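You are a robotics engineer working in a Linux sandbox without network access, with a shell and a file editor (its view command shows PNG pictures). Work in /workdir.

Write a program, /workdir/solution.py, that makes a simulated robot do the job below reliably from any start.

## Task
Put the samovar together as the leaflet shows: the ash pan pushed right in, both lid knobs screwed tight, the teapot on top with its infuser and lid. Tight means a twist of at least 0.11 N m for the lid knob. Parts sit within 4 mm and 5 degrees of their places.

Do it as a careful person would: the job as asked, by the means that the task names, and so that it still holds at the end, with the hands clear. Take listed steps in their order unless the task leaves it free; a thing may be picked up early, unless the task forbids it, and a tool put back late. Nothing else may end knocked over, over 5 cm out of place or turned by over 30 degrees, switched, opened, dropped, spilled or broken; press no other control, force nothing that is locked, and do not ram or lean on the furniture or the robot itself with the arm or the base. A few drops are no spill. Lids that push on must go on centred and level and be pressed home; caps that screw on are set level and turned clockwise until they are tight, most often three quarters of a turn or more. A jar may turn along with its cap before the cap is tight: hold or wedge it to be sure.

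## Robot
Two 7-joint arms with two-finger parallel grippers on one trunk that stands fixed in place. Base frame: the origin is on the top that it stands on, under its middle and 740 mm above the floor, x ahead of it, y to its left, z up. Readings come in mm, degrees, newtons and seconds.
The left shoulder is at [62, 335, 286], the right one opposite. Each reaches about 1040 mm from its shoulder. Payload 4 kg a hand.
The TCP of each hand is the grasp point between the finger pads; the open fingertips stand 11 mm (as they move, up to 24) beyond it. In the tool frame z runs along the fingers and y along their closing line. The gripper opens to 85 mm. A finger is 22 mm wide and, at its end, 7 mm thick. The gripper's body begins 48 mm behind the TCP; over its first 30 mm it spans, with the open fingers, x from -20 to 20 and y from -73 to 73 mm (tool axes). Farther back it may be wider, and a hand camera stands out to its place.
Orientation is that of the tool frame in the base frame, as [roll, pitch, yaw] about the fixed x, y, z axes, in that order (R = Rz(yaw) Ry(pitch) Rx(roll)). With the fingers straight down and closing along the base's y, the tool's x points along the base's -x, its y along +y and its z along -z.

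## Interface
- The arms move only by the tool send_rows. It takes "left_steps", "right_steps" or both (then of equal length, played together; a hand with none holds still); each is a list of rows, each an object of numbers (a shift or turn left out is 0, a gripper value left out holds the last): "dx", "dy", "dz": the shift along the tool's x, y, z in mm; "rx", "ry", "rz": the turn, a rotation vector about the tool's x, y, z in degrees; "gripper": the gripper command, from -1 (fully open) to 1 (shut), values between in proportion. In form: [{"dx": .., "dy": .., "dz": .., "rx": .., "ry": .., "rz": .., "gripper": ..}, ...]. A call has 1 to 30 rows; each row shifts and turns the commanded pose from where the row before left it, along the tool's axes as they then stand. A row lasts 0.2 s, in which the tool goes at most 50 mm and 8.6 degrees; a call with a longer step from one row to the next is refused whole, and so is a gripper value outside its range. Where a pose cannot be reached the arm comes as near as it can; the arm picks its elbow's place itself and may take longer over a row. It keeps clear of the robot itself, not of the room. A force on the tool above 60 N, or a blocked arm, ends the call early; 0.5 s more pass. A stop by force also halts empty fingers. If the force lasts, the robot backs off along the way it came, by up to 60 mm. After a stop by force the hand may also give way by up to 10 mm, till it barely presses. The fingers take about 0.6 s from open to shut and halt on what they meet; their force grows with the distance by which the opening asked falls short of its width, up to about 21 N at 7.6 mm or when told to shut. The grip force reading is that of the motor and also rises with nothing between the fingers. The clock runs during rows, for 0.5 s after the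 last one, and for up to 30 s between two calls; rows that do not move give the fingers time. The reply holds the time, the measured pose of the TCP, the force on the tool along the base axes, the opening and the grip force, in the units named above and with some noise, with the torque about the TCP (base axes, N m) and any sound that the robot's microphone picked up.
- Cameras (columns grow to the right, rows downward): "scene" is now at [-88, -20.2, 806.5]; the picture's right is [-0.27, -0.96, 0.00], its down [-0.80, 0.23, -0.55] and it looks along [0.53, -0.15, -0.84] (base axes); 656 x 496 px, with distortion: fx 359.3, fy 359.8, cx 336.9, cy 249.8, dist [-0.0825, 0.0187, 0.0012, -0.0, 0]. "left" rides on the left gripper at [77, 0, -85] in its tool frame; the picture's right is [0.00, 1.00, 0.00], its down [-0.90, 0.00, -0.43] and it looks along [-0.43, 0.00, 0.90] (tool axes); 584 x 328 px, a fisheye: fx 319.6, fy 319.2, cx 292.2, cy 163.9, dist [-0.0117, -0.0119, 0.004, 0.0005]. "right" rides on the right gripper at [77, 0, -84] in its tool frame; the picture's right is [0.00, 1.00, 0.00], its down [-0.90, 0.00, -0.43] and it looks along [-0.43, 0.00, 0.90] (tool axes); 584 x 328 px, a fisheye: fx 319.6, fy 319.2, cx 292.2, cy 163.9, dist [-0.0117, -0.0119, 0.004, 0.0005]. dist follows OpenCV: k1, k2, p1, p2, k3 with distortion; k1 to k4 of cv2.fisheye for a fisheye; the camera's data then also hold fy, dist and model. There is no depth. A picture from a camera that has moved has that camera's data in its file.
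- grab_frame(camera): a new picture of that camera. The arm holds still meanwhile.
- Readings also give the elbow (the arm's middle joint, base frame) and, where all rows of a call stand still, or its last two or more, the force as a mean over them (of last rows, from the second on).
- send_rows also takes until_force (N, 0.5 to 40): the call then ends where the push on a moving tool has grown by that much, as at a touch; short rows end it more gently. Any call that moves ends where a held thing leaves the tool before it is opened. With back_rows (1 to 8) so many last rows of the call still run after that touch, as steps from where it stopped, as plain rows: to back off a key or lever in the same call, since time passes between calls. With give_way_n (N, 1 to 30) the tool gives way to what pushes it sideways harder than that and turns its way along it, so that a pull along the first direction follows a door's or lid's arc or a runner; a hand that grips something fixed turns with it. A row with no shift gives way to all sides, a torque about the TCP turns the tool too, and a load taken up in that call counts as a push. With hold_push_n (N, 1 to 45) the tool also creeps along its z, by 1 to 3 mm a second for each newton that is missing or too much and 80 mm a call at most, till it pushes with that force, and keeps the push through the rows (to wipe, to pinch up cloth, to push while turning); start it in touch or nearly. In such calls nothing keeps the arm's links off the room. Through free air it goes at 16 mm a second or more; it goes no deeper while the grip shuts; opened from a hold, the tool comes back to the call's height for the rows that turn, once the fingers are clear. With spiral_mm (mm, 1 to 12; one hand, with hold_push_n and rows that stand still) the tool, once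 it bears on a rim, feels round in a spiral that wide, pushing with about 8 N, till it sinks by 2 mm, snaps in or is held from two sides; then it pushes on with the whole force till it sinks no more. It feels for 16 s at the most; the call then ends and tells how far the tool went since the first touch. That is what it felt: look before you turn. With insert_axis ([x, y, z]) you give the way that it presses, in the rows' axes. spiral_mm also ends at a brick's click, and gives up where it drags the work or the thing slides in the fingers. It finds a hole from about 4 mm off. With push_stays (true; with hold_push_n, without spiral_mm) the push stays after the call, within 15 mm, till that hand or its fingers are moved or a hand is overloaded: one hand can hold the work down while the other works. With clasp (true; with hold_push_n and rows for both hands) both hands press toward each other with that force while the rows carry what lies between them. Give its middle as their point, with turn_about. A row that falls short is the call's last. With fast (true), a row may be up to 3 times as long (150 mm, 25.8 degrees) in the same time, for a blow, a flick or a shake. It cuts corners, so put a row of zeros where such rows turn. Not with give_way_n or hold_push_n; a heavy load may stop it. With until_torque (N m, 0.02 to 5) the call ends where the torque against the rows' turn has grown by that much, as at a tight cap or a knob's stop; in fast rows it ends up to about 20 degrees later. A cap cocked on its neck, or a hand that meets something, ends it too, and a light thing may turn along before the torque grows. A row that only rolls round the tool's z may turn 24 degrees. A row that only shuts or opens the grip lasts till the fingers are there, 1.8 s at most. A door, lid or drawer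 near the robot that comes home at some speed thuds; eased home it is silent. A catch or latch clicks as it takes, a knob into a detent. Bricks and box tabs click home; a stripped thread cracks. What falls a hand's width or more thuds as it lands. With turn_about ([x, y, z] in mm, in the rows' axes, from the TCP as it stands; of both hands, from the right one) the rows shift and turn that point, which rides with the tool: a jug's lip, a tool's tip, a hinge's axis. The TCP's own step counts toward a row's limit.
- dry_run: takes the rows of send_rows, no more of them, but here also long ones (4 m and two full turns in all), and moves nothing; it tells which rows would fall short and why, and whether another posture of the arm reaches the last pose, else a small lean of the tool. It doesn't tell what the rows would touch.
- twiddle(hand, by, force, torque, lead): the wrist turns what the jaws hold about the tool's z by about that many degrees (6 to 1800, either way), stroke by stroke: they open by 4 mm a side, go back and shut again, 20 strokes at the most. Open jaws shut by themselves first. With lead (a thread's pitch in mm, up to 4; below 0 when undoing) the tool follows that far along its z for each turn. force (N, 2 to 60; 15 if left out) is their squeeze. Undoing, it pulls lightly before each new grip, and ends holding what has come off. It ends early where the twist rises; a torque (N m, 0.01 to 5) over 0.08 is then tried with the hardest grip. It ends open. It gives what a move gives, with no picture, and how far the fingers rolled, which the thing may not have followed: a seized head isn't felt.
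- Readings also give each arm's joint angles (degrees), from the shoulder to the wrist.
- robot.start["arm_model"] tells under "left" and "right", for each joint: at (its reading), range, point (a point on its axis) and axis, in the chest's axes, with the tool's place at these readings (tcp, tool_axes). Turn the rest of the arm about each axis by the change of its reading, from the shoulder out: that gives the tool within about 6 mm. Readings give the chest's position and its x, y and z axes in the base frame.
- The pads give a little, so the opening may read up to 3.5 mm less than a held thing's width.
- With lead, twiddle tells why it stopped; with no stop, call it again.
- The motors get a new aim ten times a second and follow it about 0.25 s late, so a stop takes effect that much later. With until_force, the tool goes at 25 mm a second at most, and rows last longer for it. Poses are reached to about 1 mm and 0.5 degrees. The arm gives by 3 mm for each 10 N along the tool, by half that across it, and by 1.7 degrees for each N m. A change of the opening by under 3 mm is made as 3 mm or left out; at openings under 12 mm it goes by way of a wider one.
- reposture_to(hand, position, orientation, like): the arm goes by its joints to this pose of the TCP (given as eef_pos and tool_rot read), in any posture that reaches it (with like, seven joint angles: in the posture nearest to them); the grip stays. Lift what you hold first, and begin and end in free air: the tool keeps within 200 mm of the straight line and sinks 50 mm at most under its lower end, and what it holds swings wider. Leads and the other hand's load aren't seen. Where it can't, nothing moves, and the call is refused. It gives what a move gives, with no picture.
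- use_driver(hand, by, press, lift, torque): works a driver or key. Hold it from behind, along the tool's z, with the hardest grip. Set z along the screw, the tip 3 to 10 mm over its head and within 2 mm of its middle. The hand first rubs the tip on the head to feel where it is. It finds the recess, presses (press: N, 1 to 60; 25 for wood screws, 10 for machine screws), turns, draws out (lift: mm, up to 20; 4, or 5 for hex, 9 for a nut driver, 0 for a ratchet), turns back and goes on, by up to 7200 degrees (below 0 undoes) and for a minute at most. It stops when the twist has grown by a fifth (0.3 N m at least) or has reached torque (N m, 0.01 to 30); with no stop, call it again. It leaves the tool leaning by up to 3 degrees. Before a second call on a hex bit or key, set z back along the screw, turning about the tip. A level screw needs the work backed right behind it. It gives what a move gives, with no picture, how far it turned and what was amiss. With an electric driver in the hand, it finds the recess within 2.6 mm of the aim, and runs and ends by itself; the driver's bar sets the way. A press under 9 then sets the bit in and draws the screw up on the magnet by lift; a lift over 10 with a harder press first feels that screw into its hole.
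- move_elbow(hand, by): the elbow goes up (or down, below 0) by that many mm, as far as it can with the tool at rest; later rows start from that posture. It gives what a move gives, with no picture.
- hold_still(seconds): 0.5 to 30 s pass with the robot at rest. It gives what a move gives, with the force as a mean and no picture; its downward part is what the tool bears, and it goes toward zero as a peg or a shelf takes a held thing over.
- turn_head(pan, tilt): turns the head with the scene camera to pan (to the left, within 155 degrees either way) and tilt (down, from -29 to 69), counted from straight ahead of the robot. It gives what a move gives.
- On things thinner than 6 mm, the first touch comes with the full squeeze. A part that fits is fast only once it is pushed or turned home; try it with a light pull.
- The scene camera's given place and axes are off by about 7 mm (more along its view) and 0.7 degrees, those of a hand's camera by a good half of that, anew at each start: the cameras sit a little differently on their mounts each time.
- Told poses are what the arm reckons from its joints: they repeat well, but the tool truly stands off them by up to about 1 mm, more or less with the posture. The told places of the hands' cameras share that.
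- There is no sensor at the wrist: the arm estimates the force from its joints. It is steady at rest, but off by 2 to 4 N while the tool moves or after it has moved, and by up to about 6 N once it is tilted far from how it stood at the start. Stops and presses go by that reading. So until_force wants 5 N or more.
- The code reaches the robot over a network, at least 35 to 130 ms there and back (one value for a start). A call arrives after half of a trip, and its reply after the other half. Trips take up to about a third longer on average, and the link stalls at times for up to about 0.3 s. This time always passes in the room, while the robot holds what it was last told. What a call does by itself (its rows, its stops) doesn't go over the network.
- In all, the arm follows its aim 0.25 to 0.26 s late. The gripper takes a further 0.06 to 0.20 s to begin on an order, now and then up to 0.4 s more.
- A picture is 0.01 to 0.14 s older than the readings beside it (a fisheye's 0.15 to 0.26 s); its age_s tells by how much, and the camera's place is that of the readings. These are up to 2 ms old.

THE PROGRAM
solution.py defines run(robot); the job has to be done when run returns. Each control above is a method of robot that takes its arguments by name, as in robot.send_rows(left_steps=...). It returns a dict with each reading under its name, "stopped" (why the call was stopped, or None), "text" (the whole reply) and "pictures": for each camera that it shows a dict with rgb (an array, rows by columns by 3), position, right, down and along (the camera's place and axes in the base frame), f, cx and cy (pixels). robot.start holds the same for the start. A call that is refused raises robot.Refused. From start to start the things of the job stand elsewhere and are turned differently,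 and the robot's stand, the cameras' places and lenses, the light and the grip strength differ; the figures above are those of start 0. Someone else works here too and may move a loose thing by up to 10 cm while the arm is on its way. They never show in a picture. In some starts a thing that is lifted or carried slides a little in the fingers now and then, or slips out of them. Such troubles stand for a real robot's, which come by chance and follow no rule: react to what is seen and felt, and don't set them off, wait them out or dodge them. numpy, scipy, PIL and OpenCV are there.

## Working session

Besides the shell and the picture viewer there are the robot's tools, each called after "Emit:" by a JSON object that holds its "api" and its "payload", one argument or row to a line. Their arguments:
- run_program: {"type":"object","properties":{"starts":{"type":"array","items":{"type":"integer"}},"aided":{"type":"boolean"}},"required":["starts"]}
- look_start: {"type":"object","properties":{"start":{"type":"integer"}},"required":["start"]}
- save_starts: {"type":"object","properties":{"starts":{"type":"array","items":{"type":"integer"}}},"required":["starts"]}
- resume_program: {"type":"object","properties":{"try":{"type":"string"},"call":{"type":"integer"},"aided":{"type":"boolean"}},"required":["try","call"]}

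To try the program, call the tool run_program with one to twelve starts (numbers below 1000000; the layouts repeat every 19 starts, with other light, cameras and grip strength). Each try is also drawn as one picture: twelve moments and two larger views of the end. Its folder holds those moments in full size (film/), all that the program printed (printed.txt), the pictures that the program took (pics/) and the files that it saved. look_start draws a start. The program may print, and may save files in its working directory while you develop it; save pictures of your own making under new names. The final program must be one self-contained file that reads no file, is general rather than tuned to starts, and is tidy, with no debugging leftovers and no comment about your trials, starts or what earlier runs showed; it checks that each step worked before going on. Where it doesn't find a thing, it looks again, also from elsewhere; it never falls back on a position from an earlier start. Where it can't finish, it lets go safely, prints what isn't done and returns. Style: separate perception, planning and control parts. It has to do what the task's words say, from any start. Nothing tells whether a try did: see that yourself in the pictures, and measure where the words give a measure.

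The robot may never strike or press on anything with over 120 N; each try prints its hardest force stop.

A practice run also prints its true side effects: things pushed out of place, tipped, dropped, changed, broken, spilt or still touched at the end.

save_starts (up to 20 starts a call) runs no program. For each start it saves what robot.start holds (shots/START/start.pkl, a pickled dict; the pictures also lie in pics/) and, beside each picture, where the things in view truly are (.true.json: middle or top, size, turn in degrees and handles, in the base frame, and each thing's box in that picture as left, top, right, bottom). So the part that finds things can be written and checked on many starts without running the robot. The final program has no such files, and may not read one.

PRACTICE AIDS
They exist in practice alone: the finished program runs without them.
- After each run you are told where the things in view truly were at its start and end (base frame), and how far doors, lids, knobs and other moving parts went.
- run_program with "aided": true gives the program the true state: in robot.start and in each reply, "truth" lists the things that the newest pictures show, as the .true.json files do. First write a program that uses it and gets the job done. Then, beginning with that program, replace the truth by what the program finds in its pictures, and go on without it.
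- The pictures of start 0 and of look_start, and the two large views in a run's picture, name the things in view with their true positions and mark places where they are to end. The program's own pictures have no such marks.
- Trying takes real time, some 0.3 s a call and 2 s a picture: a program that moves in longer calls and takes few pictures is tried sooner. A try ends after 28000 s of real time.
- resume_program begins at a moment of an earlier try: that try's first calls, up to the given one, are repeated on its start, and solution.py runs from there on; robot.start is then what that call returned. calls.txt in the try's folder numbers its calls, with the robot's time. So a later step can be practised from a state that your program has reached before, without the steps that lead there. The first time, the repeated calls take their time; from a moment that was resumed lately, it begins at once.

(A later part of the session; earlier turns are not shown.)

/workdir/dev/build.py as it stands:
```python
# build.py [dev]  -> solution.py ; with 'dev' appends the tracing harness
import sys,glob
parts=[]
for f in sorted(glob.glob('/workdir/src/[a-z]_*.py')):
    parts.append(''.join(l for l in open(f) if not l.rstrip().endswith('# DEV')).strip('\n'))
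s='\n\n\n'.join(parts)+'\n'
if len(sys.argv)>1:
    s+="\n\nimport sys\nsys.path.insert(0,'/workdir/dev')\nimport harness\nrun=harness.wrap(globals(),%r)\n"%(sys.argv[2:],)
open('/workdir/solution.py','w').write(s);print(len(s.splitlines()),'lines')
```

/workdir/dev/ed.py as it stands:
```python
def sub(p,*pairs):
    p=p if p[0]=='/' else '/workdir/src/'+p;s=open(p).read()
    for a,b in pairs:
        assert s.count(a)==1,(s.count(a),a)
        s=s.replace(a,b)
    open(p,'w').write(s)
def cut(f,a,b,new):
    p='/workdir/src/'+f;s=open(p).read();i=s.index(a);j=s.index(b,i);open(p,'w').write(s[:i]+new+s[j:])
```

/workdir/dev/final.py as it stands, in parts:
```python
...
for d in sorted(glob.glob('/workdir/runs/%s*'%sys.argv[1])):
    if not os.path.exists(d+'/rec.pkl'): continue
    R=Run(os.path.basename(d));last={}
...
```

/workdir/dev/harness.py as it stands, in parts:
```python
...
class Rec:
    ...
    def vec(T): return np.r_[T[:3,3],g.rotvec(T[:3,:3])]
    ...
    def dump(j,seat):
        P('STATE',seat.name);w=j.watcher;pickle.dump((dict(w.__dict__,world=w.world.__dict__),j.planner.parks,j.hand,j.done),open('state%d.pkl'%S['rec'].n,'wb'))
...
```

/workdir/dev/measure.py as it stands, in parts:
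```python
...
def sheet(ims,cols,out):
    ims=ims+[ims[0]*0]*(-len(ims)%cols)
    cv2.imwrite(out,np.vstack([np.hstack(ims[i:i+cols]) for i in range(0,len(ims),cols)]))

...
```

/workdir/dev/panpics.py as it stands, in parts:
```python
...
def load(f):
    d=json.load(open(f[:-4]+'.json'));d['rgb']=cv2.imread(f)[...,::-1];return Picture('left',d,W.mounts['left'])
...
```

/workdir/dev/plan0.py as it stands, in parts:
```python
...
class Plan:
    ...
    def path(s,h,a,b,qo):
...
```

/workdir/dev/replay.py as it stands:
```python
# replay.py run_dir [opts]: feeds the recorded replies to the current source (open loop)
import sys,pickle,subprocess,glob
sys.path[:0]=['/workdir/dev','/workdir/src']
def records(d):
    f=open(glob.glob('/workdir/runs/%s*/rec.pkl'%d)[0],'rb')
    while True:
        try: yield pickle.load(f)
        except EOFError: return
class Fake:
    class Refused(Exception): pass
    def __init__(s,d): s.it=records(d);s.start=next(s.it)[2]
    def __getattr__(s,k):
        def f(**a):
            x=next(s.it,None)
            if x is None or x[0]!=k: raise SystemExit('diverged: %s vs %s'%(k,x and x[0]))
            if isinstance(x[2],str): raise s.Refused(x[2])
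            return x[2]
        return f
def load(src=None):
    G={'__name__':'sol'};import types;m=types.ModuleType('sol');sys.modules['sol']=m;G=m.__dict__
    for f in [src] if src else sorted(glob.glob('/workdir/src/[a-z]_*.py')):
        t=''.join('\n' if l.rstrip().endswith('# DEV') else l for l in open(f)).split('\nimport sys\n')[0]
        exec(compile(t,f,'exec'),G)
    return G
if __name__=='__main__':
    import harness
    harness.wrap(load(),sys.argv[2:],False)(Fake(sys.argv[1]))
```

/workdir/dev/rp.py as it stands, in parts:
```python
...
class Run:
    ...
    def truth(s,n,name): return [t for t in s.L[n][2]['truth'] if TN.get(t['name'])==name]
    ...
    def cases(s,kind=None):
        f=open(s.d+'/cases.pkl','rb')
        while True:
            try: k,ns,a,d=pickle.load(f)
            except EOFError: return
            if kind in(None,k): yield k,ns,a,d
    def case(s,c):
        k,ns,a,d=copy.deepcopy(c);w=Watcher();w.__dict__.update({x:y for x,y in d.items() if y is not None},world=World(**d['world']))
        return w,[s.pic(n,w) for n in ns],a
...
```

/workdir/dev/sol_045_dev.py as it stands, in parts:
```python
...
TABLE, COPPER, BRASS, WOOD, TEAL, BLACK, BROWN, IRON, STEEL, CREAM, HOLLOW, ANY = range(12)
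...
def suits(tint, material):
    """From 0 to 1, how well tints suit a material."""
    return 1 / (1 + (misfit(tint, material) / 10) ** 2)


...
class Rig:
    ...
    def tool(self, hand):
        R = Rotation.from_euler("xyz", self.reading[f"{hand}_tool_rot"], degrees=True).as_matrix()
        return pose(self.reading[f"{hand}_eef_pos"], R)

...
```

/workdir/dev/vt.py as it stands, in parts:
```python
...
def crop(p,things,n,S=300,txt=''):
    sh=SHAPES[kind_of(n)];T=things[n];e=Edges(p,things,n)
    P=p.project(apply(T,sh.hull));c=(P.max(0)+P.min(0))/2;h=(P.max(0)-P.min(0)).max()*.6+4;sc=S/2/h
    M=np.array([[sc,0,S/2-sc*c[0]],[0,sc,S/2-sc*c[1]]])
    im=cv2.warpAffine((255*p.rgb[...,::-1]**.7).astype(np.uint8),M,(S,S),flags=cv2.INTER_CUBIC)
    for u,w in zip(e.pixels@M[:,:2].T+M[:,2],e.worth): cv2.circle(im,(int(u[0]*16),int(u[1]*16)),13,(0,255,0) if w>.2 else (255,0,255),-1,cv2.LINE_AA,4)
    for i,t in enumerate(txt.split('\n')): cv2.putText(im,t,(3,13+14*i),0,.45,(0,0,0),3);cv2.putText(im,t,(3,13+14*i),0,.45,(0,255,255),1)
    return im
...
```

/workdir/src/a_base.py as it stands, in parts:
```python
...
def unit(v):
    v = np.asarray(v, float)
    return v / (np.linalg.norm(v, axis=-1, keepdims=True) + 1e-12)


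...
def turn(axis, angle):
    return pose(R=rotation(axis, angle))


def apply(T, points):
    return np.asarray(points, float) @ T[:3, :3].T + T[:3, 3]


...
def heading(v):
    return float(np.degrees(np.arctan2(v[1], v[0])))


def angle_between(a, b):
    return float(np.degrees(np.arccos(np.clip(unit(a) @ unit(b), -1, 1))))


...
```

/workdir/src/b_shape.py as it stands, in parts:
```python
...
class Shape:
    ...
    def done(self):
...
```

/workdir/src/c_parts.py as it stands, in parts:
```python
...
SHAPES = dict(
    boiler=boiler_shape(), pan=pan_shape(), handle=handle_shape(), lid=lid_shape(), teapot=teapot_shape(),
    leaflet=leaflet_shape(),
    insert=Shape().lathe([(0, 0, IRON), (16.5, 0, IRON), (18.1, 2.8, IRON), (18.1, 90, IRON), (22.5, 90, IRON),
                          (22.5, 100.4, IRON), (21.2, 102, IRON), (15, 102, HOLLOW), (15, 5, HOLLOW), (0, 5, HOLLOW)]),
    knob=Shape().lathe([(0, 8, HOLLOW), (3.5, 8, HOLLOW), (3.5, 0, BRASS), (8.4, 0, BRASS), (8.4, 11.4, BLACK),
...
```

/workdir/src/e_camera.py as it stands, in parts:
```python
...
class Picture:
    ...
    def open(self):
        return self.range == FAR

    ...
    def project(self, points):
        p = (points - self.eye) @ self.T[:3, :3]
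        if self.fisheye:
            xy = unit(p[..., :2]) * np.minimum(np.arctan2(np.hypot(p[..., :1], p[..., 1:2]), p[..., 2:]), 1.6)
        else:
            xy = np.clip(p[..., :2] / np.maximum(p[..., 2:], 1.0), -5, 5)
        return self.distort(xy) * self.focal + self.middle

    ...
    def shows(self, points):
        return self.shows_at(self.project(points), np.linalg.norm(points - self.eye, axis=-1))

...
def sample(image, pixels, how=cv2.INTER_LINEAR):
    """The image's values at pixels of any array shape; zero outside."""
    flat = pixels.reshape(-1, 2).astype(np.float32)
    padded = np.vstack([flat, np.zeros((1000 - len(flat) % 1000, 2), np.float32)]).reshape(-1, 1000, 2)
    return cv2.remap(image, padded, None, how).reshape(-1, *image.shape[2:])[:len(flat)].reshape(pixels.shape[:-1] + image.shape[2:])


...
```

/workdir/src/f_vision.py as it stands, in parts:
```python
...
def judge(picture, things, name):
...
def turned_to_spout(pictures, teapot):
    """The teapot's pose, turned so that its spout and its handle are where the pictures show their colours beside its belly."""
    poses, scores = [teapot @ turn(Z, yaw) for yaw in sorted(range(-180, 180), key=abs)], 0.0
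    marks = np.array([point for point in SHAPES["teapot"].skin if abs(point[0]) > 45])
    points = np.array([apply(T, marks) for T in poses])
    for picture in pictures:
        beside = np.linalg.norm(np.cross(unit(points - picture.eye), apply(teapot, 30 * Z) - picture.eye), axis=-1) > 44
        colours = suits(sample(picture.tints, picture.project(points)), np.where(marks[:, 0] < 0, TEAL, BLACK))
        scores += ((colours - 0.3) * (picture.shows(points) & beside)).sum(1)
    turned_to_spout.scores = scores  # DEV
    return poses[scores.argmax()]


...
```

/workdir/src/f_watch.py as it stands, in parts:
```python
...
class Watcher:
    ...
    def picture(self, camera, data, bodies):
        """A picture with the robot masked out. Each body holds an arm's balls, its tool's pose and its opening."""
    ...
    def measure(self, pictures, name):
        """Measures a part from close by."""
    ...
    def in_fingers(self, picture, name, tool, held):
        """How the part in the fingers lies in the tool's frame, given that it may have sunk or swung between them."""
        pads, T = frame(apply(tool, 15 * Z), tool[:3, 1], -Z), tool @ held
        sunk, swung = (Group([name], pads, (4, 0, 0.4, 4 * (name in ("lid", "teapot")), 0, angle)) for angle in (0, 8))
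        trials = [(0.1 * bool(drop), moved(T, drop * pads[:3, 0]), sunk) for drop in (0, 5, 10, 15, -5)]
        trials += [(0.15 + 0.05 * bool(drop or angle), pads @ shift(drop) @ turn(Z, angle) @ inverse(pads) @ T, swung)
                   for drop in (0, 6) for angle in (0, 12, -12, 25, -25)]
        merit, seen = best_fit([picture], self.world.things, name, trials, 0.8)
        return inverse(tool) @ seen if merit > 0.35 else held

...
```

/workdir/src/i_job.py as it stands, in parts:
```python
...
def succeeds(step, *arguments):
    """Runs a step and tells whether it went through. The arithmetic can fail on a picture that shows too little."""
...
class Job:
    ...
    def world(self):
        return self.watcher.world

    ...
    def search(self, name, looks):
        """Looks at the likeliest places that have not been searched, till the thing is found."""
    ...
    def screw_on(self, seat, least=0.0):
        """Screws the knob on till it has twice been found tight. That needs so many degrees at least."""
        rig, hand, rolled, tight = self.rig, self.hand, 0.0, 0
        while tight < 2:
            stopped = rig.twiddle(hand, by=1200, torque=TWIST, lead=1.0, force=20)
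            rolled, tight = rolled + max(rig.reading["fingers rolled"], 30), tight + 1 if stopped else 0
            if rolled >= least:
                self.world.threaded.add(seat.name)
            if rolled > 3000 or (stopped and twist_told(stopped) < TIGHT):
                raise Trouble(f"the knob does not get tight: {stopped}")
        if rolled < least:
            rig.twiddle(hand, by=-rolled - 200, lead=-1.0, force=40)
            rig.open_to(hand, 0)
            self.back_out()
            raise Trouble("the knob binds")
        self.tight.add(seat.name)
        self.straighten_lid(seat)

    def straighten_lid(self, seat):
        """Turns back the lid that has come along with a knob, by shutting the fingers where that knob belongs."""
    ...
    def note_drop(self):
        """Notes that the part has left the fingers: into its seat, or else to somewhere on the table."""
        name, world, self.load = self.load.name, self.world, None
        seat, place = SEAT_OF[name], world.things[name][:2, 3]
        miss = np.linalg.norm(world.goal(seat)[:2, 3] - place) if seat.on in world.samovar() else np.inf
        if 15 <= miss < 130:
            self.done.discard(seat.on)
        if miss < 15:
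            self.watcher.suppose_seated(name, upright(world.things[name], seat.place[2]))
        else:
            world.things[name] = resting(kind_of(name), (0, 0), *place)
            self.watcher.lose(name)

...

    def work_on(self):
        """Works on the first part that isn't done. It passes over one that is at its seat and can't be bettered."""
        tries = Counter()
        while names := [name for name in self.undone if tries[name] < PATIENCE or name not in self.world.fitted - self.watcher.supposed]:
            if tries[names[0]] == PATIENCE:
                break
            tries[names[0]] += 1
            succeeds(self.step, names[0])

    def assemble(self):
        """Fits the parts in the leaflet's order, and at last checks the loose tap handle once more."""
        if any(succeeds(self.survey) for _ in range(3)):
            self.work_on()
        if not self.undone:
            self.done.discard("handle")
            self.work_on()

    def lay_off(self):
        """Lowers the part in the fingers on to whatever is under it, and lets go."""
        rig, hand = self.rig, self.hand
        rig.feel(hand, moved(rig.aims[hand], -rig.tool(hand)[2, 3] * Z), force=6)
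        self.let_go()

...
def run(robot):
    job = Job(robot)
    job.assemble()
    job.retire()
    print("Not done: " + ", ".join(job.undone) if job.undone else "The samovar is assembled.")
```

```bash
cd /workdir && cat > /tmp/e5.py <<'E'
from ed import *
sub('i_job.py',
('''        self.tight.add(seat.name)
''','''        self.tight.add(seat.name)
        if len(self.tight) == 2:  # the loose tap handle gets a last check before the teapot's spout bars the way to it
            self.done.discard("handle")
'''),
('''        if 15 <= miss < 130:
            self.done.discard(seat.on)
''','''        if 15 <= miss < 180:
            self.done -= {seat.on, "handle"}
'''),
('''    def work_on(self):
        """Works on the first part that isn't done. It passes over one that is at its seat and can't be bettered."""
''','''    def assemble(self):
        """Fits the parts in the leaflet's order. It passes over one that is at its seat and can't be bettered."""
'''),
('''    def assemble(self):
        """Fits the parts in the leaflet's order, and at last checks the loose tap handle once more."""
        if any(succeeds(self.survey) for _ in range(3)):
            self.work_on()
        if not self.undone:
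            self.done.discard("handle")
            self.work_on()

''',''),
('''    job.assemble()
''','''    if any(succeeds(job.survey) for _ in range(4)):
        job.assemble()
'''))
E
dev/py /tmp/e5.py; grep -n "work_on\|assemble" dev/*.py | grep -v "^dev/sol_"; sed -n 150,168p src/e_camera.py; grep -n "TEAL" src/b_shape.py src/a_base.py | head -3
cat > /tmp/t10.py <<'E'
from rp import *
import os
out=[]
for d in sorted(glob.glob('/workdir/runs/0[345]*')):
    if not os.path.exists(d+'/cases.pkl') or not os.path.exists(d+'/rec.pkl'): continue
    try:
        R=Run(os.path.basename(d))
        for c in R.cases('measure'):
            if c[2]!=('teapot',): continue
            w,ps,a=R.case(c);T=w.world.things['teapot']
            t=R.truth(c[1][-1],'teapot')
            if T[2,2]<.98 or not t or t[0]['tilt']>5 or np.linalg.norm(T[:2,3]-t[0]['centre'][:2])>15: continue
            marks=np.array([p for p in SHAPES['teapot'].skin if abs(p[0])>45])
            ys=np.arange(-180,180);T0=T@turn(Z,t[0]['yaw']-heading(T[:3,0]))
            P=np.array([apply(T0@turn(Z,y),marks) for y in ys])
            out.append((os.path.basename(d),c[1],'teapot' in w.world.fitted,np.round(T[:2,3]-t[0]['centre'][:2],1),round(angle_between(T[:3,2],Z)),marks,
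              np.array([sample(p.tints,p.project(P)) for p in ps]),np.array([p.shows(P)&(np.linalg.norm(np.cross(unit(P-p.eye),apply(T,30*Z)-p.eye),axis=-1)>44) for p in ps])))
    except Exception as e: print(d,repr(e)[:80])
pickle.dump(out,open('/tmp/spout.pkl','wb'));print(len(out),marks.shape)
E
timeout 570 dev/py /tmp/t10.py 2>&1 | tail -5
```

```text
dev/drops2.py:17:    if any(succeeds(j.survey) for _ in range(3)): j.work_on()
dev/drops2.py:18:Job.assemble=_as
dev/hardtwist.py:13:Job.assemble=_as
dev/once.py:2:    j.survey();j.work_on()
dev/once.py:3:Job.assemble=_as
dev/panflip.py:12:    SEATS[1:]=[];j.work_on()
dev/panflip.py:13:Job.assemble=_as
dev/panonly.py:4:    if any(succeeds(j.survey) for _ in range(3)): j.work_on()
dev/panonly.py:5:Job.assemble=_as
dev/topple.py:17:    if any(succeeds(j.survey) for _ in range(3)): j.work_on()
dev/topple.py:18:Job.assemble=_as
dev/x_brace.py:1:def _assemble(self):
dev/x_brace.py:30:Job.assemble=_assemble
dev/x_rim.py:1:def _assemble(self):
dev/x_rim.py:20:Job.assemble=_assemble
dev/x_slot.py:2:def _assemble(self):
dev/x_slot.py:29:Job.assemble=_assemble
    return t


# Each material's tints lie along a line: its end in the shade, its end in the light, and the spread about it.
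TINTS = np.array([
    [(0.01, 0.02, -0.45), (0.00, 0.00, 0.10), (0.025, 0.03, 0.22)],
    [(0.64, 0.56, -0.90), (0.17, 0.18, 0.00), (0.07, 0.08, 0.40)],
    [(0.32, 1.15, -1.50), (0.08, 0.27, 0.00), (0.07, 0.15, 0.42)],
    [(0.25, 0.37, -0.95), (0.17, 0.24, 0.00), (0.04, 0.05, 0.22)],
    [(-0.9, -0.1, -0.90), (-0.2, -0.04, -0.3), (0.10, 0.07, 0.32)],
    [(0.12, 0.12, -2.60), (0.03, 0.01, -1.10), (0.08, 0.08, 0.25)],
    [(0.30, 0.18, -2.00), (0.18, 0.09, -0.75), (0.06, 0.08, 0.25)],
    [(0.06, 0.07, -1.75), (0.01, 0.02, -0.70), (0.045, 0.05, 0.22)],
    [(0.02, 0.02, -0.75), (0.00, 0.00, 0.25), (0.045, 0.05, 0.30)],
    [(0.03, 0.04, -0.60), (0.00, 0.00, 0.20), (0.06, 0.06, 0.28)],
    [(0.17, 0.12, -3.20), (0.08, 0.08, -1.80), (0.14, 0.15, 0.32)],
    [(0.00, 0.00, -2.00), (0.00, 0.00, 0.00), (9.00, 9.00, 9.00)],
], np.float32)

src/b_shape.py:7:TABLE, COPPER, BRASS, WOOD, TEAL, BLACK, BROWN, IRON, STEEL, CREAM, HOLLOW, ANY = range(12)
174 (29, 3)
```

```bash
cd /workdir && cat > /tmp/e6.py <<'E'
from ed import *
sub('i_job.py',
('''    def assemble(self):
        """Fits the parts in the leaflet's order. It passes over one that is at its seat and can't be bettered."""
''','''    def work_on(self):
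        """Fits the parts in the leaflet's order. It passes over one that is at its seat and can't be bettered."""
'''),
('''    def lay_off(self):''','''    def assemble(self):
        if any(succeeds(self.survey) for _ in range(4)):
            self.work_on()

    def lay_off(self):'''),
('''    if any(succeeds(job.survey) for _ in range(4)):
        job.assemble()
''','''    job.assemble()
'''))
E
dev/py /tmp/e6.py; cat > /tmp/t11.py <<'E'
from rp import *
D=pickle.load(open('/tmp/spout.pkl','rb'));ys=np.arange(-180,180)
def f0(t,sp): return suits(t,np.where(sp,TEAL,BLACK))-.3
def f1(t,sp):
    teal=np.clip(-t[...,0]/0.15,0,1)
    return np.where(sp,teal,suits(t,BLACK)*(1-teal))-.3
def f2(t,sp):
    teal=np.clip(-t[...,0]/0.2,0,1)
    return np.where(sp,2*teal,suits(t,BLACK)-teal)-.3
def f3(t,sp):
    teal=np.clip(-t[...,0]/0.2,0,1)
    return np.where(sp,3*teal,suits(t,BLACK)-teal)-.3
def f4(t,sp):
    teal=np.clip(-t[...,0]/0.3,0,1)
    return np.where(sp,3*teal,suits(t,BLACK)-teal)-.2
print((D[0][5][:,0]<0).sum())
for f in (f0,f1,f2,f3,f4):
    o=[]
    for name,ns,fit,off,tilt,marks,t,vis in D:
        s=(f(t,marks[:,0]<0)*vis).sum((0,2));e=ys[s.argmax()];far=np.abs(ys)>14
        o.append((abs(e),s[far].max()/s[~far].max()))
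        if f is f3 and (abs(e)>3 or o[-1][1]>.6): print('  ',name,ns,fit,off,tilt,e,round(o[-1][1],2),round(s.max()))
    o=np.array(o);print(f.__name__,np.percentile(o[:,0],[50,90,97,100]),np.percentile(o[:,1],[50,90,97,100]))
E
dev/py /tmp/t11.py
```

```text
18
f0 [  0.   2.   4. 164.] [0.6  0.79 0.97 2.81]
f1 [0. 1. 2. 8.] [-0.16 -0.02  0.05  0.87]
f2 [ 1.  2.  3. 21.] [-0.08  0.    0.05  1.05]
   030_start209 [463, 465] False [-1.3  0.7] 0 -4 -0.04 52
   030_start209 [493, 495] True [0.6 0.3] 0 -5 -0.03 57
   049_start256 [204, 206] False [0.2 0.6] 0 21 1.1 88
   052_start248 [121, 123] False [ 7.4 -0.1] 0 -4 0.05 34
   052_start248 [195, 197] False [ 4.  -6.4] 0 -8 0.62 83
   054_start2030 [580, 582] True [-0.6  0.9] 0 -4 -0.12 61
f3 [ 1.    2.    3.81 21.  ] [-0.04  0.02  0.09  1.1 ]
f4 [ 1.  3.  4. 21.] [0.02 0.08 0.16 1.09]
```

```bash
cd /workdir && cat > /tmp/e7.py <<'E'
from ed import *
sub('f_vision.py',
('''        colours = suits(sample(picture.tints, picture.project(points)), np.where(marks[:, 0] < 0, TEAL, BLACK))
''','''        tint = sample(picture.tints, picture.project(points))
        teal = np.clip(-tint[..., 0] / 0.15, 0, 1)
        colours = np.where(marks[:, 0] < 0, teal, suits(tint, BLACK) * (1 - teal))
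'''),
('''    turned_to_spout.scores = scores  # DEV
''',''))
E
dev/py /tmp/e7.py; cat > /tmp/t8.py <<'E'
from rp import *
import os,f_vision
out=[]
for d in sorted(glob.glob('/workdir/runs/0[345]*'))[::-1]:
    if not os.path.exists(d+'/cases.pkl') or not os.path.exists(d+'/rec.pkl'): continue
    if len(out)>110: break
    R=Run(os.path.basename(d))
    for c in R.cases('measure'):
        if c[2]!=('teapot',): continue
        try:
            w,ps,a=R.case(c);T=w.world.things['teapot']
            t=R.truth(c[1][-1],'teapot')
            if T[2,2]<.98 or not t or t[0]['tilt']>5: continue
            w.measure(ps,'teapot');T=w.world.things['teapot']
            e=(heading(T[:3,0])-t[0]['yaw']+180)%360-180
            out.append(abs(e))
            if abs(e)>1.5 or '054_start2020' in d: print(os.path.basename(d),c[1],'teapot' in w.world.fitted,round(e,1),np.round(T[:2,3]-t[0]['centre'][:2],1),flush=True)
        except Exception as e: print(d,c[1],repr(e)[:80])
print(len(out),np.percentile(out,[50,90,99]))
E
timeout 570 dev/py /tmp/t8.py 2>&1 | tail -30
```

```text
054_start2020 [443, 446] False -0.2 [0.9 0.2]
054_start2020 [462, 464] True -0.4 [0.7 0.4]
/workdir/runs/052_start248 [195, 197] Trouble('the teapot is not where it was')
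/workdir/runs/049_start256 [94, 96] Trouble('the teapot is not where it was')
/workdir/runs/048_start251 [31, 34] Trouble('the teapot is not where it was')
/workdir/runs/047_start248 [215, 217] Trouble('the teapot is not where it was')
/workdir/runs/045_start1067 [450, 452] Trouble('the teapot is not at its seat')
112 [0.28 0.58 1.17]
```

```bash
cd /workdir && W=170 dev/log 054_start2030 108 260 | grep -v "send \|STATE\|repo \|samovar moved" | head -40; echo;  W=170 dev/log 054_start2034 270 290 | grep -v "send \|STATE\|repo "; echo; W=170 dev/log 054_start2033 447 500 | grep -v "STATE\|repo " | head -24
```

```text
[109 t252] measure handle [473.4 110.8 23.5] 1.00/0.76/0.93 1.00/0.81/0.94 <handle [-0.6 -0.2 -0.5] yaw -0.4 tilt 0.0/0>
[116 t262] Trouble: stopped (right hand): the held thing left the tool; the commanded pose is now the measured one
[117 t262] review scene changed ['handle 78'] missing []
[117 t262] TAKE handle right seat lean 60 w 29.3 cost 86 [21. 76. -10. 27. -21. 101. -54.] [15. 58. -24. 81. -38. 72. 130.]
[122 t276] review right changed ['handle 11'] missing []
[123 t289] Trouble: the arm fell short
[125 t290] TAKE handle right table [480. 167.] lean 75 w 29.3 cost 65 [31. 66. 0. 38. -17. 93. -45.] [39. 54. -0. 64. -27. 61. -85.]
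[131 t301] measure handle [491.1 68.7 8.7] 1.00/0.82/0.94 1.00/0.87/0.95 <handle [1.1 -0.3 0.7] yaw 2.1 tilt 98.1/99>
[138 t311] in fingers handle [0.02 -0.18 0.04 0. -0. -0.] 0.95/0.79/0.62 op 30.0 <handle [1. -0.4 0.2] yaw 2.2 tilt 98.8/100>
[145 t319] measure handle [475.6 174. 9.1] 1.00/0.86/0.85 1.00/0.86/0.92 <handle [1.6 -2. 1.1] yaw 2.6 tilt 97.3/99>
[146 t319] TAKE handle right seat lean 60 w 29.3 cost 73 [28. 58. -0. 67. -42. 65. -66.] [21. 55. -12. 82. -46. 77. 136.]
[152 t325] measure handle [476.2 174.2 9.] 1.00/0.84/0.90 1.00/0.84/0.90 <handle [2.2 -1.8 1.] yaw 1.8 tilt 98.4/99>
[162 t346] in fingers handle [1.18 -0.23 -0.68 0. 0. 0.] 0.93/0.67/0.86 op 30.0 <handle [1.7 -0.9 2.5] yaw -0.4 tilt 0.3/1>
[164 t348] in fingers handle [-1.35 -0.64 1.7 0. 19.67 -0.] 0.84/0.84/0.92 op 30.0 <handle [1.2 -0.8 1.7] yaw -0.2 tilt 0.3/1>
[168 t354] in fingers handle [-3.1 -0.91 3.76 0. 19.67 -0.] 0.87/0.55/0.91 op 30.0 <handle [1.3 0. 2.6] yaw -0.0 tilt 19.6/21>
[173 t359] in fingers handle [-2.3 -1.11 2.81 0. 19.67 -0.] 0.86/0.55/0.91 op 30.0 <handle [1.2 -0.3 2.7] yaw -0.4 tilt 19.6/21>
[178 t364] in fingers handle [-2.93 -1.16 3.56 0. 19.67 0.] 0.87/0.57/0.93 op 30.0 <handle [0.4 -0.2 2.5] yaw -0.2 tilt 19.9/22>
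[183 t370] in fingers handle [-2.69 -1.2 3.28 0. 19.67 -0.] 0.86/0.54/0.89 op 30.0 <handle [0.9 0.1 2.5] yaw -0.2 tilt 19.5/21>
[188 t376] in fingers handle [-2.8 -1.33 3.41 0. 19.67 0.] 0.85/0.53/0.92 op 30.0 <handle [0.7 -0.1 2.8] yaw -0.2 tilt 19.5/21>
[193 t381] in fingers handle [-3.34 -1.35 4.05 0. 19.67 0.] 0.86/0.55/0.91 op 30.0 <handle [0.4 -0.3 2.2] yaw -0.1 tilt 19.6/22>
[200 t389] in fingers handle [-0.67 -1.25 0.89 0. 19.67 0.] 0.83/0.53/0.87 op 30.0 <handle [-0.1 0.8 1.9] yaw 0.3 tilt 19.7/26>
[206 t396] in fingers handle [-0.67 -1.25 0.89 0. 19.67 0.] 0.84/0.08/0.70 op 30.0 <handle [-1. 0.8 1.] yaw -0.3 tilt 19.9/34>
[206 t396] inserted handle short 8.6
[211 t400] Trouble: the handle is not at its seat
[212 t400] review scene changed ['handle 121'] missing []
[212 t400] TAKE handle right table [482. 162.] lean 90 w 29.3 cost 90 [48. 43. -0. 84. -9. 47. -126.] [45. 55. -0. 58. -10. 65. -101.]
[221 t427] measure handle [410.4 143.8 8.2] 1.00/0.83/0.95 1.00/0.82/0.97 <handle [0.4 -1.2 0.2] yaw 5.3 tilt 97.5/99>
[228 t436] in fingers handle [-0.08 0.01 -0.47 0. -0. -0.] 0.91/0.77/0.62 op 30.0 <handle [0.9 -0.5 0.1] yaw 5.1 tilt 99.2/101>
[235 t444] measure handle [476.3 173.5 11.3] 1.00/0.74/0.84 1.00/0.55/0.95 <handle [1.3 -2.5 3.3] yaw -16.2 tilt 96.3/99>
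[236 t444] TAKE handle right seat lean 45 w 29.3 cost 61 [16. 63. -11. 69. -47. 64. -54.] [25. 47. -13. 84. -36. 68. 125.]
[239 t449] review right changed ['handle 8'] missing []
[242 t452] measure handle [475.7 175.2 8.] 1.00/0.83/0.89 1.00/0.85/0.89 <handle [0.7 -0.8 0.] yaw 0.7 tilt 99.3/99>
[242 t452] Trouble: the handle lies otherwise than planned
[244 t453] TAKE handle right table [192. -15.] lean -45 w 29.3 cost 79 [3. 74. -42. 64. -16. 59. 108.] [45. 50. -13. 88. -9. 84. -23.]
[252 t472] measure handle [475. 175. 9.4] 1.00/0.87/0.96 1.00/0.85/0.96 <handle [-0. -1. 1.4] yaw 0.4 tilt 95.7/99>
[260 t488] in fingers handle [0.27 -0.24 0.27 -0. -0. 0.] 0.94/0.64/0.89 op 30.0 <handle [1.7 1.1 0.7] yaw 0.1 tilt 0.2/4>

[270 t566] LOOK AT [258.28 -254.88 10.43]
[276 t582] Trouble: there is no way to bring the knob 2 to its seat
[277 t582] TAKE knob 2 left table [364. 6.] lean -20 w 21.10235708139941 cost 86 [55. 48. -0. 79. -31. 53. -119.] [90. 72. 31. 71. 21. 90. -134.]
[284 t594] measure knob 2 [257.3 -254.9 11.1] 0.98/0.92/0.93 0.94/0.86/0.92 <knob 2 [0.3 0.1 0.1] yaw - tilt 90.1/90>

[448 t951] samovar moved [-0.25 -0.03 -0.13] 0.42/0.93/0.87 <boiler [-1.1 -0.7 -0.] yaw -0.6 tilt 0.0/0> <lid est-true [0.1 0.6 0.1] yaw -0.5 tilt 0.0/0>
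[448 t951] inspect infuser None off [-0.39 0.37 -0. 0. 0. 0.] 1.00/0.73/0.97 1.00/0.84/0.93 <infuser [-0.1 -0.6 0.2] yaw - tilt 0.0/0>
[449 t951] TAKE potlid right seat lean 45 w 14.8 cost 77 [-0. 70. -33. 51. 55. 24. -28.] [53. 17. 0. 94. 40. 91. -121.]
[454 t960] send right at [951.7 -137.6 59.4] err [-0. 0. -0.1] F [1.6 1.2 0.] op 28.8 
[455 t960] measure potlid [982.7 -129.3 15.2] 1.00/0.91/0.97 0.82/0.75/0.96 <potlid [0.7 -0.3 -0.8] yaw - tilt 0.0/0>
[457 t962] send right at [970.5 -132.5 39.6] err [-0.6 -0.1 -0.1] F [-0.3 -1.7 -1.1] op 28.8 
[464 t974] in fingers potlid [-1.98 0.04 1.98 -0. 0. -0.] 0.35/0.74/0.86 op 14.8 <potlid [0.1 -1.3 -0.3] yaw - tilt 0.2/0>
[464 t974] samovar moved [-0.1 0.38 -0.05] 0.05/0.78/0.92 <boiler [-0.7 -0.9 -0.] yaw -0.6 tilt 0.0/0> <lid est-true [0.5 0.4 0.1] yaw -0.4 tilt 0.0/0>
[465 t976] send right at [416.1 -192.5 341.6] err [0.3 -0.8 -0.2] F [-3. -2.4 2.7] op 14.8 
[466 t976] in fingers potlid [-2.01 -0.04 2.01 -0. 0. -0.] 0.34/0.71/0.87 op 14.8 <potlid [-0. -1.6 -0.9] yaw - tilt 0.2/0>
[466 t976] samovar moved [-0.02 -0.63 0.08] 0.06/0.91/0.88 <boiler [-1.2 -0.4 -0.] yaw -0.5 tilt 0.0/0> <lid est-true [0.1 0.8 0.1] yaw -0.5 tilt 0.0/0>
[467 t977] send right at [415.4 -191.2 338.2] err [0.1 0.1 -0.6] F [-3.7 -3.6 2.4] op 14.8 
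[468 t980] send right at [415.6 -191.2 326.4] err [0.3 0.1 2.1] F [-2.9 -3.8 7.4] op 14.8 
[469 t980] in fingers potlid [-1.46 -0.06 1.46 -0. 0. -0.] 0.32/0.62/0.87 op 14.8 <potlid [0.6 -1.2 -1.1] yaw - tilt 0.2/0>
[470 t981] Trouble: the potlid does not find its seat
[472 t983] send right at [415.9 -192.5 360.] err [0.2 -0.4 0.3] F [-2.8 0.4 1.4] op 14.8 
[475 t989] sight samovar scene True 0.68/0.93/0.92 <boiler [-1.5 -0.2 -0.] yaw -0.7 tilt 0.0/0>
[475 t989] LOOK AT [420.91 -202.1 293.4]
[477 t1000] sight samovar left True 0.52/0.86/0.91 <boiler [-2. -1.1 -0.] yaw -0.6 tilt 0.0/0>
[484 t1029] in fingers potlid [0.16 0.1 -1.8 -0. 0.4 -0.] 0.33/0.93/0.84 op 14.8 <potlid [-0.3 -0.4 -0.9] yaw - tilt 0.3/1>
[486 t1033] send right at [210.8 -118.2 39.5] err [-0.1 0.5 5.9] F [-0.2 2.2 5.3] op 14.8 STOP
[491 t1038] measure potlid [200.1 -124.2 15.2] 0.81/0.85/0.96 1.00/0.91/0.97 <potlid [0.1 -0.2 -0.8] yaw - tilt 0.0/0>
[491 t1038] LOOK AT [423.82 -205.91 272.9]
[496 t1049] samovar moved [-1.27 0.35 0.24] 0.46/0.83/0.87 <boiler [-0.9 -0.3 -0.] yaw -0.4 tilt 0.0/0> <lid est-true [0.4 0.8 0.1] yaw -0.1 tilt 0.0/0>
```

```bash
cd /workdir && W=170 dev/log 054_start2030 160 175; cat src/h_control.py | sed -n 30,94p; cat > /tmp/t3.py <<'E'
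from rp import *
R=Run('054_start2030')
for n in range(160,174):
    k,a,r=R.L[n]
    print(n,k,r.get('right_eef_pos'),r.get('right_tool_rot'),r.get('right_contact_force'),(r.get('stopped') or '')[:90],len(a.get('right_steps',[])),[(t['centre'],t['tilt']) for t in R.truth(n,'handle')])
E
dev/py /tmp/t3.py;  W=150 dev/log 045_start1067 445 452 | tail -3
```

```text
[162 t346] in fingers handle [1.18 -0.23 -0.68 0. 0. 0.] 0.93/0.67/0.86 op 30.0 <handle [1.7 -0.9 2.5] yaw -0.4 tilt 0.3/1>
[162 t346] samovar moved [-0.71 -0.87 -0.04] 0.82/0.83/0.94 <boiler [0.5 -0.6 -0.] yaw -0.2 tilt 0.0/0> 
[163 t348] send right at [345. 103.6 127.7] err [-0.6 0.1 -0.3] F [-3.3 2.2 0.2] op 30.0 
[164 t348] in fingers handle [-1.35 -0.64 1.7 0. 19.67 -0.] 0.84/0.84/0.92 op 30.0 <handle [1.2 -0.8 1.7] yaw -0.2 tilt 0.3/1>
[164 t348] samovar moved [0.49 -0.3 0.03] 0.75/0.85/0.93 <boiler [0.3 -0. 0.] yaw -0.2 tilt 0.0/0> 
[165 t351] send right at [343.9 106.1 131.7] err [0.6 -0.5 0.6] F [-1.7 1.4 -0.6] op 30.0 
[166 t352] send right at [343.9 106.5 130.3] err [0.6 -0.1 8.2] F [-2.4 2.1 -0.4] op 30.0 STOP
[167 t354] send right at [343.9 106.8 130.3] err [0.6 0.2 8.2] F [-1.7 1.9 -0.5] op 30.0 STOP
[168 t354] in fingers handle [-3.1 -0.91 3.76 0. 19.67 -0.] 0.87/0.55/0.91 op 30.0 <handle [1.3 0. 2.6] yaw -0.0 tilt 19.6/21>
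[170 t356] send right at [344.8 106.9 133.9] err [-0. 0.1 0.1] F [-2. 1.7 -1.2] op 30.0 
[171 t358] send right at [344.8 106.7 130.4] err [-0. -0.1 5.6] F [-2.7 2.2 0.7] op 30.0 STOP
[172 t359] send right at [344.7 106.4 130.4] err [-0.1 -0.4 5.6] F [-2.1 1.3 0.9] op 30.0 STOP
[173 t359] in fingers handle [-2.3 -1.11 2.81 0. 19.67 -0.] 0.86/0.55/0.91 op 30.0 <handle [1.2 -0.3 2.7] yaw -0.4 tilt 19.6/21>
[175 t361] send right at [342.1 107.4 131.8] err [-0.2 0.4 -0.7] F [-2.1 1. -1.2] op 30.0 
            stopped = "the arm fell short"
            self.arms[hand].shun(self.posture(hand))
        self.aims[hand] = self.tool(hand) if stopped else aim
        return stopped

    def posture(self, hand):
        return np.array(self.reading[f"{hand}_joint angles"], float)

    def postures(self):
        return {hand: self.posture(hand) for hand in HANDS}

    def tool(self, hand):
        R = Rotation.from_euler("xyz", self.reading[f"{hand}_tool_rot"], degrees=True).as_matrix()
        return pose(self.reading[f"{hand}_eef_pos"], R)

    def opening(self, hand):
        return self.reading[f"{hand}_opening"]

    def force(self, hand):
        return np.array(self.reading[f"{hand}_contact_force"], float)

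    def bodies(self):
        return {hand: (arm.balls(self.posture(hand), self.opening(hand)), self.tool(hand), self.opening(hand))
                for hand, arm in self.arms.items()}

    def open_to(self, hand, opening):
        self.call("send_rows", **{f"{hand}_steps": [{"gripper": float(np.clip(1 - opening / 42.5, -1, 1))}]})

    def line(self, hand, target, step=25.0, **options):
        """Moves the tool straight to a pose, by about that many mm a row."""
        start = self.aims[hand]
        distance, angle = gap(start, target)
        count = int(np.clip(np.ceil(max(distance / step, angle / 5)), 1, 30))
        poses = [between(start, target, i / count) for i in range(count + 1)]
        moves = [inverse(a) @ b for a, b in zip(poses, poses[1:])]
        rows = [dict(zip(("dx", "dy", "dz", "rx", "ry", "rz"), map(float, [*m[:3, 3], *rotvec(m[:3, :3])]))) for m in moves]
        return self.move(hand, target, "send_rows", {f"{hand}_steps": rows, **options})

    def feel(self, hand, target, step=5.0, force=8.0, near=0.0):
        """Moves towards a pose till the tool bears on something. Unless that is near the pose, it tries once more."""
        last = None
        for _ in range(4):
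            stopped, here = self.line(hand, target, step, until_force=force), self.tool(hand)
            if not stopped or gap(here, target)[0] < near or (last is not None and gap(last, here)[0] < 1.5):
                break
            last = here
        return stopped

    def roll_to(self, hand, angle):
        """Turns the last joint alone to that angle."""
        return self.swing_to(hand, np.append(self.posture(hand)[:6], angle))

    def swing_to(self, hand, q):
        """Goes to a posture by the joints."""
        T = self.arms[hand].tool_pose(q)
        angles = Rotation.from_matrix(T[:3, :3]).as_euler("xyz", degrees=True)
        return self.move(hand, T, "reposture_to", dict(hand=hand, position=T[:3, 3].tolist(), orientation=angles.tolist(), like=q.tolist()))

    def twiddle(self, hand, **options):
        stopped = self.call("twiddle", hand=hand, **options)
        self.aims[hand] = self.tool(hand)
        return stopped

    def frame(self, camera):
        return self.robot.grab_frame(camera=camera)["pictures"][camera]
160 reposture_to [344.4, 103.0, 206.9] [-179.9, -60.2, 140.6] [-2.9, 2.8, -1.4]  0 [([326.0, 118.0, 193.0], 1)]
161 reposture_to [344.4, 103.4, 146.5] [-179.9, -60.2, 140.5] [-3.2, 2.1, -0.3]  0 [([326.0, 118.0, 132.0], 1)]
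162 grab_frame None None None  0 [([326.0, 118.0, 132.0], 1)]
163 send_rows [345.0, 103.6, 127.7] [-179.7, -60.2, 140.5] [-3.3, 2.2, 0.2]  4 [([327.0, 118.0, 114.0], 1)]
164 grab_frame None None None  0 [([327.0, 118.0, 114.0], 1)]
165 send_rows [343.9, 106.1, 131.7] [-179.9, -40.1, 140.9] [-1.7, 1.4, -0.6]  4 [([331.0, 117.0, 111.0], 21)]
166 send_rows [343.9, 106.5, 130.3] [-179.9, -40.3, 140.9] [-2.4, 2.1, -0.4] stopped in row 5 (right hand): the force on the tool changed by as much as was asked; the  7 [([330.0, 117.0, 109.0], 21)]
167 send_rows [343.9, 106.8, 130.3] [-179.9, -40.3, 140.9] [-1.7, 1.9, -0.5] stopped in row 4 (right hand): the force on the tool changed by as much as was asked; the  6 [([330.0, 117.0, 109.0], 21)]
168 grab_frame None None None  0 [([330.0, 117.0, 109.0], 21)]
169 send_rows [343.5, 106.6, 133.8] [-179.9, -40.2, 140.9] [-1.0, 1.6, -1.3]  1 [([330.0, 117.0, 113.0], 21)]
170 send_rows [344.8, 106.9, 133.9] [-179.9, -40.3, 140.9] [-2.0, 1.7, -1.2]  1 [([331.0, 117.0, 113.0], 21)]
171 send_rows [344.8, 106.7, 130.4] [-179.9, -40.3, 140.9] [-2.7, 2.2, 0.7] stopped in row 6 (right hand): the force on the tool changed by as much as was asked; the  6 [([331.0, 117.0, 109.0], 21)]
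172 send_rows [344.7, 106.4, 130.4] [179.8, -40.3, 140.8] [-2.1, 1.3, 0.9] stopped in row 4 (right hand): the force on the tool changed by as much as was asked; the  4 [([331.0, 117.0, 109.0], 21)]
173 grab_frame None None None  0 [([331.0, 117.0, 109.0], 21)]
[452 t1051] samovar moved [0.36 -0.38 -0.29] 0.47/0.89/0.90 <boiler [1.1 -3. -0.] yaw -0.3 tilt 0.0/0> <lid est-true [0.4 -1.6 0.1] yaw 0.2 tilt 0.0/0
[452 t1051] Trouble: the teapot is not at its seat
[452 t1051] STATE teapot
```

```bash
cd /workdir && grep -n "in fingers" dev/harness.py | cut -c1-330; grep -n "def tr" -A12 dev/harness.py | cut -c1-250; cat > /tmp/t12.py <<'E'
from rp import *
R=Run('054_start2030');ims=[]
for c in R.cases('in_fingers'):
    if c[1][-1] in(162,164,168):
        w,ps,a=R.case(c);name,tool,held=a;p=ps[0]
        new=w.in_fingers(p,*a)
        for h in held,new:
            th={**w.world.things,name:tool@h};v=judge(p,th,name)
            print(c[1],vec(tool@h),angle_between((tool@h)[:3,2],Z),v.edges,v.colours)
            ims.append(crop(p,th,name,250,'%d %.2f %.2f'%(c[1][-1],v.edges,v.colours)))
sheet(ims,6)
E
dev/py /tmp/t12.py
```

```text
77:        if r is None: P('  in fingers',n,'unseen',tr(n));return
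79:        P('  in fingers',n,vec(g.inverse(s)@r@g.inverse(l.taken)@s),'%.2f/%.2f/%.2f'%(v.share,v.edges,v.colours),'op',S['job'].rig.opening(S['job'].hand),tr(n,tool@l.taken))
41:    def tr(name,T=None):
42-        t=S['rec'].truth;w=S['job'].world
43-        if not t or (T is None and name not in w.things): return ''
44-        T=w.things[name] if T is None else T;k=g.kind_of(name);c=g.apply(T,g.SHAPES[k].centre)
45-        L=[x for x in t if NAMES.get(x['name'])==k]
46-        if not L: return ''
47-        x=min(L,key=lambda x:np.linalg.norm(c-x['centre']))
48-        return '<%s est-true %s yaw %s tilt %.1f/%s>'%(name,(c-x['centre']).round(1),'%.1f'%g.wrap(g.heading(T[:3,0])-x['yaw'],360/g.REPEATS[k]) if g.REPEATS[k]<24 else '-',g.angle_between(T[:3,2],g.Z),x['tilt'])
49-    G['P'],G['tr'],G['S']=P,tr,S
50-    before(g.Job,'__init__',lambda j,r:S.update(job=j))
51-    def mv(rig,r,hand,aim,control,args):
52-        T=rig.tool(hand);rd=rig.reading;guard='until_force' in args or 'until_torque' in args
53-        q=np.array(args['like']) if 'like' in args else None
[162] [327.6  117.17 111.02   0.04   0.27 -39.41] 0.2716038758507658 0.33423735162901524 0.87181485
[162] [327.45 116.99 112.38   0.04   0.27 -39.41] 0.27160390268882656 0.6688807456831415 0.8600953
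[164] [328.12 117.27  92.22  -0.05   0.31 -39.24] 0.30608478534508893 0.463448729911225 0.88824344
[164] [320.19 122.93  94.78   6.68  19.2  -38.86] 19.9383792433023 0.8410005934182725 0.923659
[168] [329.2  117.83  88.64  -0.06   0.06 -39.04] 0.08500914750731622 0.406890095563264 0.92922294
[168] [329.02 117.61  85.93  -0.06   0.06 -39.04] 0.08500916579719375 0.548400133849212 0.9123484
```

View /tmp/m.png

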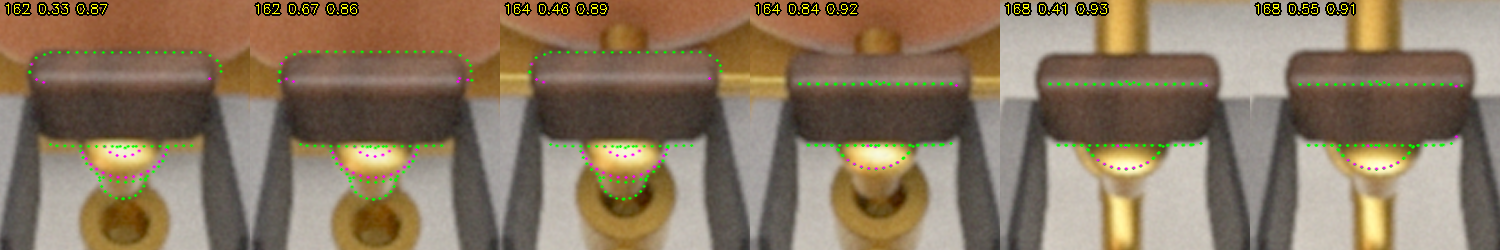

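```bash
cd /workdir && cat > /tmp/t13.py <<'E'
import glob,re,numpy as np,collections
C=collections.Counter();seen=set()
for f in sorted(glob.glob('/workdir/runs/0[345]*/trace.txt')):
    take=0
    for l in open(f):
        if 'TAKE' in l: take=l[:90].strip()
        m=re.search(r'^\[(\d+).*in fingers (\S+).*?\[(.*?)\].*tilt (\S+)/(\d+)',l)
        if not m: continue
        v=np.array(m[3].split(),float)
        if len(v)<6: continue
        rot=np.hypot(v[3],v[4]);d=abs(float(m[4])-float(m[5]))
        k='false' if rot>6 and d<3 else 'missed' if rot<2 and d>6 else 'true' if rot>4 and d>4 else 'none'
        if (f,take,k) not in seen:
            seen.add((f,take,k));C[m[2],k]+=1
            if k!='none': print(k,f.split('/')[3],m[1],m[2],v[3:],m[4],m[5],re.findall(r'lean \S+',take or ''))
print(sorted(C.items()))
E
python3 /tmp/t13.py | sort | cut -c1-600
```

```text
[(('handle', 'false'), 1), (('handle', 'none'), 61), (('handle', 'true'), 1), (('infuser', 'none'), 55), (('insert', 'none'), 82), (('knob', 'missed'), 1), (('knob', 'none'), 299), (('lid', 'none'), 76), (('pan', 'missed'), 2), (('pan', 'none'), 73), (('pan', 'true'), 2), (('potlid', 'false'), 1), (('potlid', 'missed'), 1), (('potlid', 'none'), 56), (('potlid', 'true'), 1), (('ring', 'missed'), 1), (('ring', 'none'), 68), (('teapot', 'missed'), 14), (('teapot', 'none'), 76)]
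false 030_start214 590 potlid [ 0.   -8.11 -0.  ] 0.0 1 ['lean 0']
false 054_start2030 164 handle [ 0.   19.67 -0.  ] 0.3 1 ['lean 60']
missed 030_start214 568 potlid [0. 0. 0.] 0.1 24 ['lean 0']
missed 034_start228 412 ring [0. 0. 0.] 0.1 10 ['lean 0']
missed 035_start235 169 pan [ 0. -0. -0.] 0.1 177 ['lean 30']
missed 035_start235 198 pan [ 0.  0. -0.] 0.1 173 ['lean 45']
missed 036_start246 380 knob [-0.  0. -0.] 0.1 7 ['lean 0']
missed 045_start1067 382 teapot [ 0. -0.  0.] 0.1 74 ['lean -60']
missed 047_start248 103 teapot [ 0. -0.  0.] 0.1 100 ['lean 30']
missed 047_start248 130 teapot [0. 0. 0.] 0.2 100 ['lean 30']
missed 047_start248 156 teapot [-0.  0.  0.] 0.0 100 ['lean 0']
missed 047_start248 183 teapot [0. 0. 0.] 0.3 101 ['lean 15']
missed 047_start248 210 teapot [ 0. -0. -0.] 0.2 113 ['lean 0']
missed 047_start248 273 teapot [-0.  0. -0.] 0.1 100 ['lean 0']
missed 047_start248 73 teapot [0. 0. 0.] 0.1 101 ['lean 30']
missed 047_start251 123 teapot [0. 0. 0.] 0.2 99 ['lean -15']
missed 047_start251 151 teapot [ 0.  0. -0.] 0.2 101 ['lean 15']
missed 047_start251 188 teapot [-0. -0. -0.] 0.1 101 ['lean 30']
missed 047_start251 219 teapot [0. 0. 0.] 0.3 100 ['lean 30']
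missed 047_start251 256 teapot [-0. -0. -0.] 0.1 106 ['lean 30']
missed 047_start251 293 teapot [ 0. -0.  0.] 0.1 103 ['lean 15']
true 031_start215 17 potlid [-0.   -9.28  0.  ] 25.3 34 ['lean 90']
true 035_start234 46 pan [ 0.   -5.13 -0.  ] 89.8 94 ['lean 15']
true 045_start1068 79 pan [-0.   -4.13  0.  ] 4.2 0 ['lean 45']
true 054_start2030 200 handle [ 0.   19.67  0.  ] 19.7 26 ['lean 60']
```

```bash
cd /workdir && cat > /tmp/e8.py <<'E'
from ed import *
sub('f_watch.py',
('''        trials += [(0.15 + 0.05 * bool(drop or angle), pads''','''        trials += [(0.2 + 0.05 * bool(drop) + 0.15 * bool(angle), pads'''))
E
dev/py /tmp/e8.py; dev/py /tmp/t12.py; awk 'length>135' src/*.py | wc -l;  awk '{print length}' src/*.py | sort -n | tail -2; python3 dev/build.py dev
```

```text
[162] [327.6  117.17 111.02   0.04   0.27 -39.41] 0.2716038758507658 0.33423735162901524 0.87181485
[162] [327.45 116.99 112.38   0.04   0.27 -39.41] 0.27160390268882656 0.6688807456831415 0.8600953
[164] [328.12 117.27  92.22  -0.05   0.31 -39.24] 0.30608478534508893 0.463448729911225 0.88824344
[164] [328.06 117.21  93.32  -0.05   0.31 -39.24] 0.30608479840032815 0.6443173847025332 0.8890489
[168] [329.2  117.83  88.64  -0.06   0.06 -39.04] 0.08500914750731622 0.406890095563264 0.92922294
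[168] [329.02 117.61  85.93  -0.06   0.06 -39.04] 0.08500916579719375 0.548400133849212 0.9123484
7
140
140
2995 lines
```

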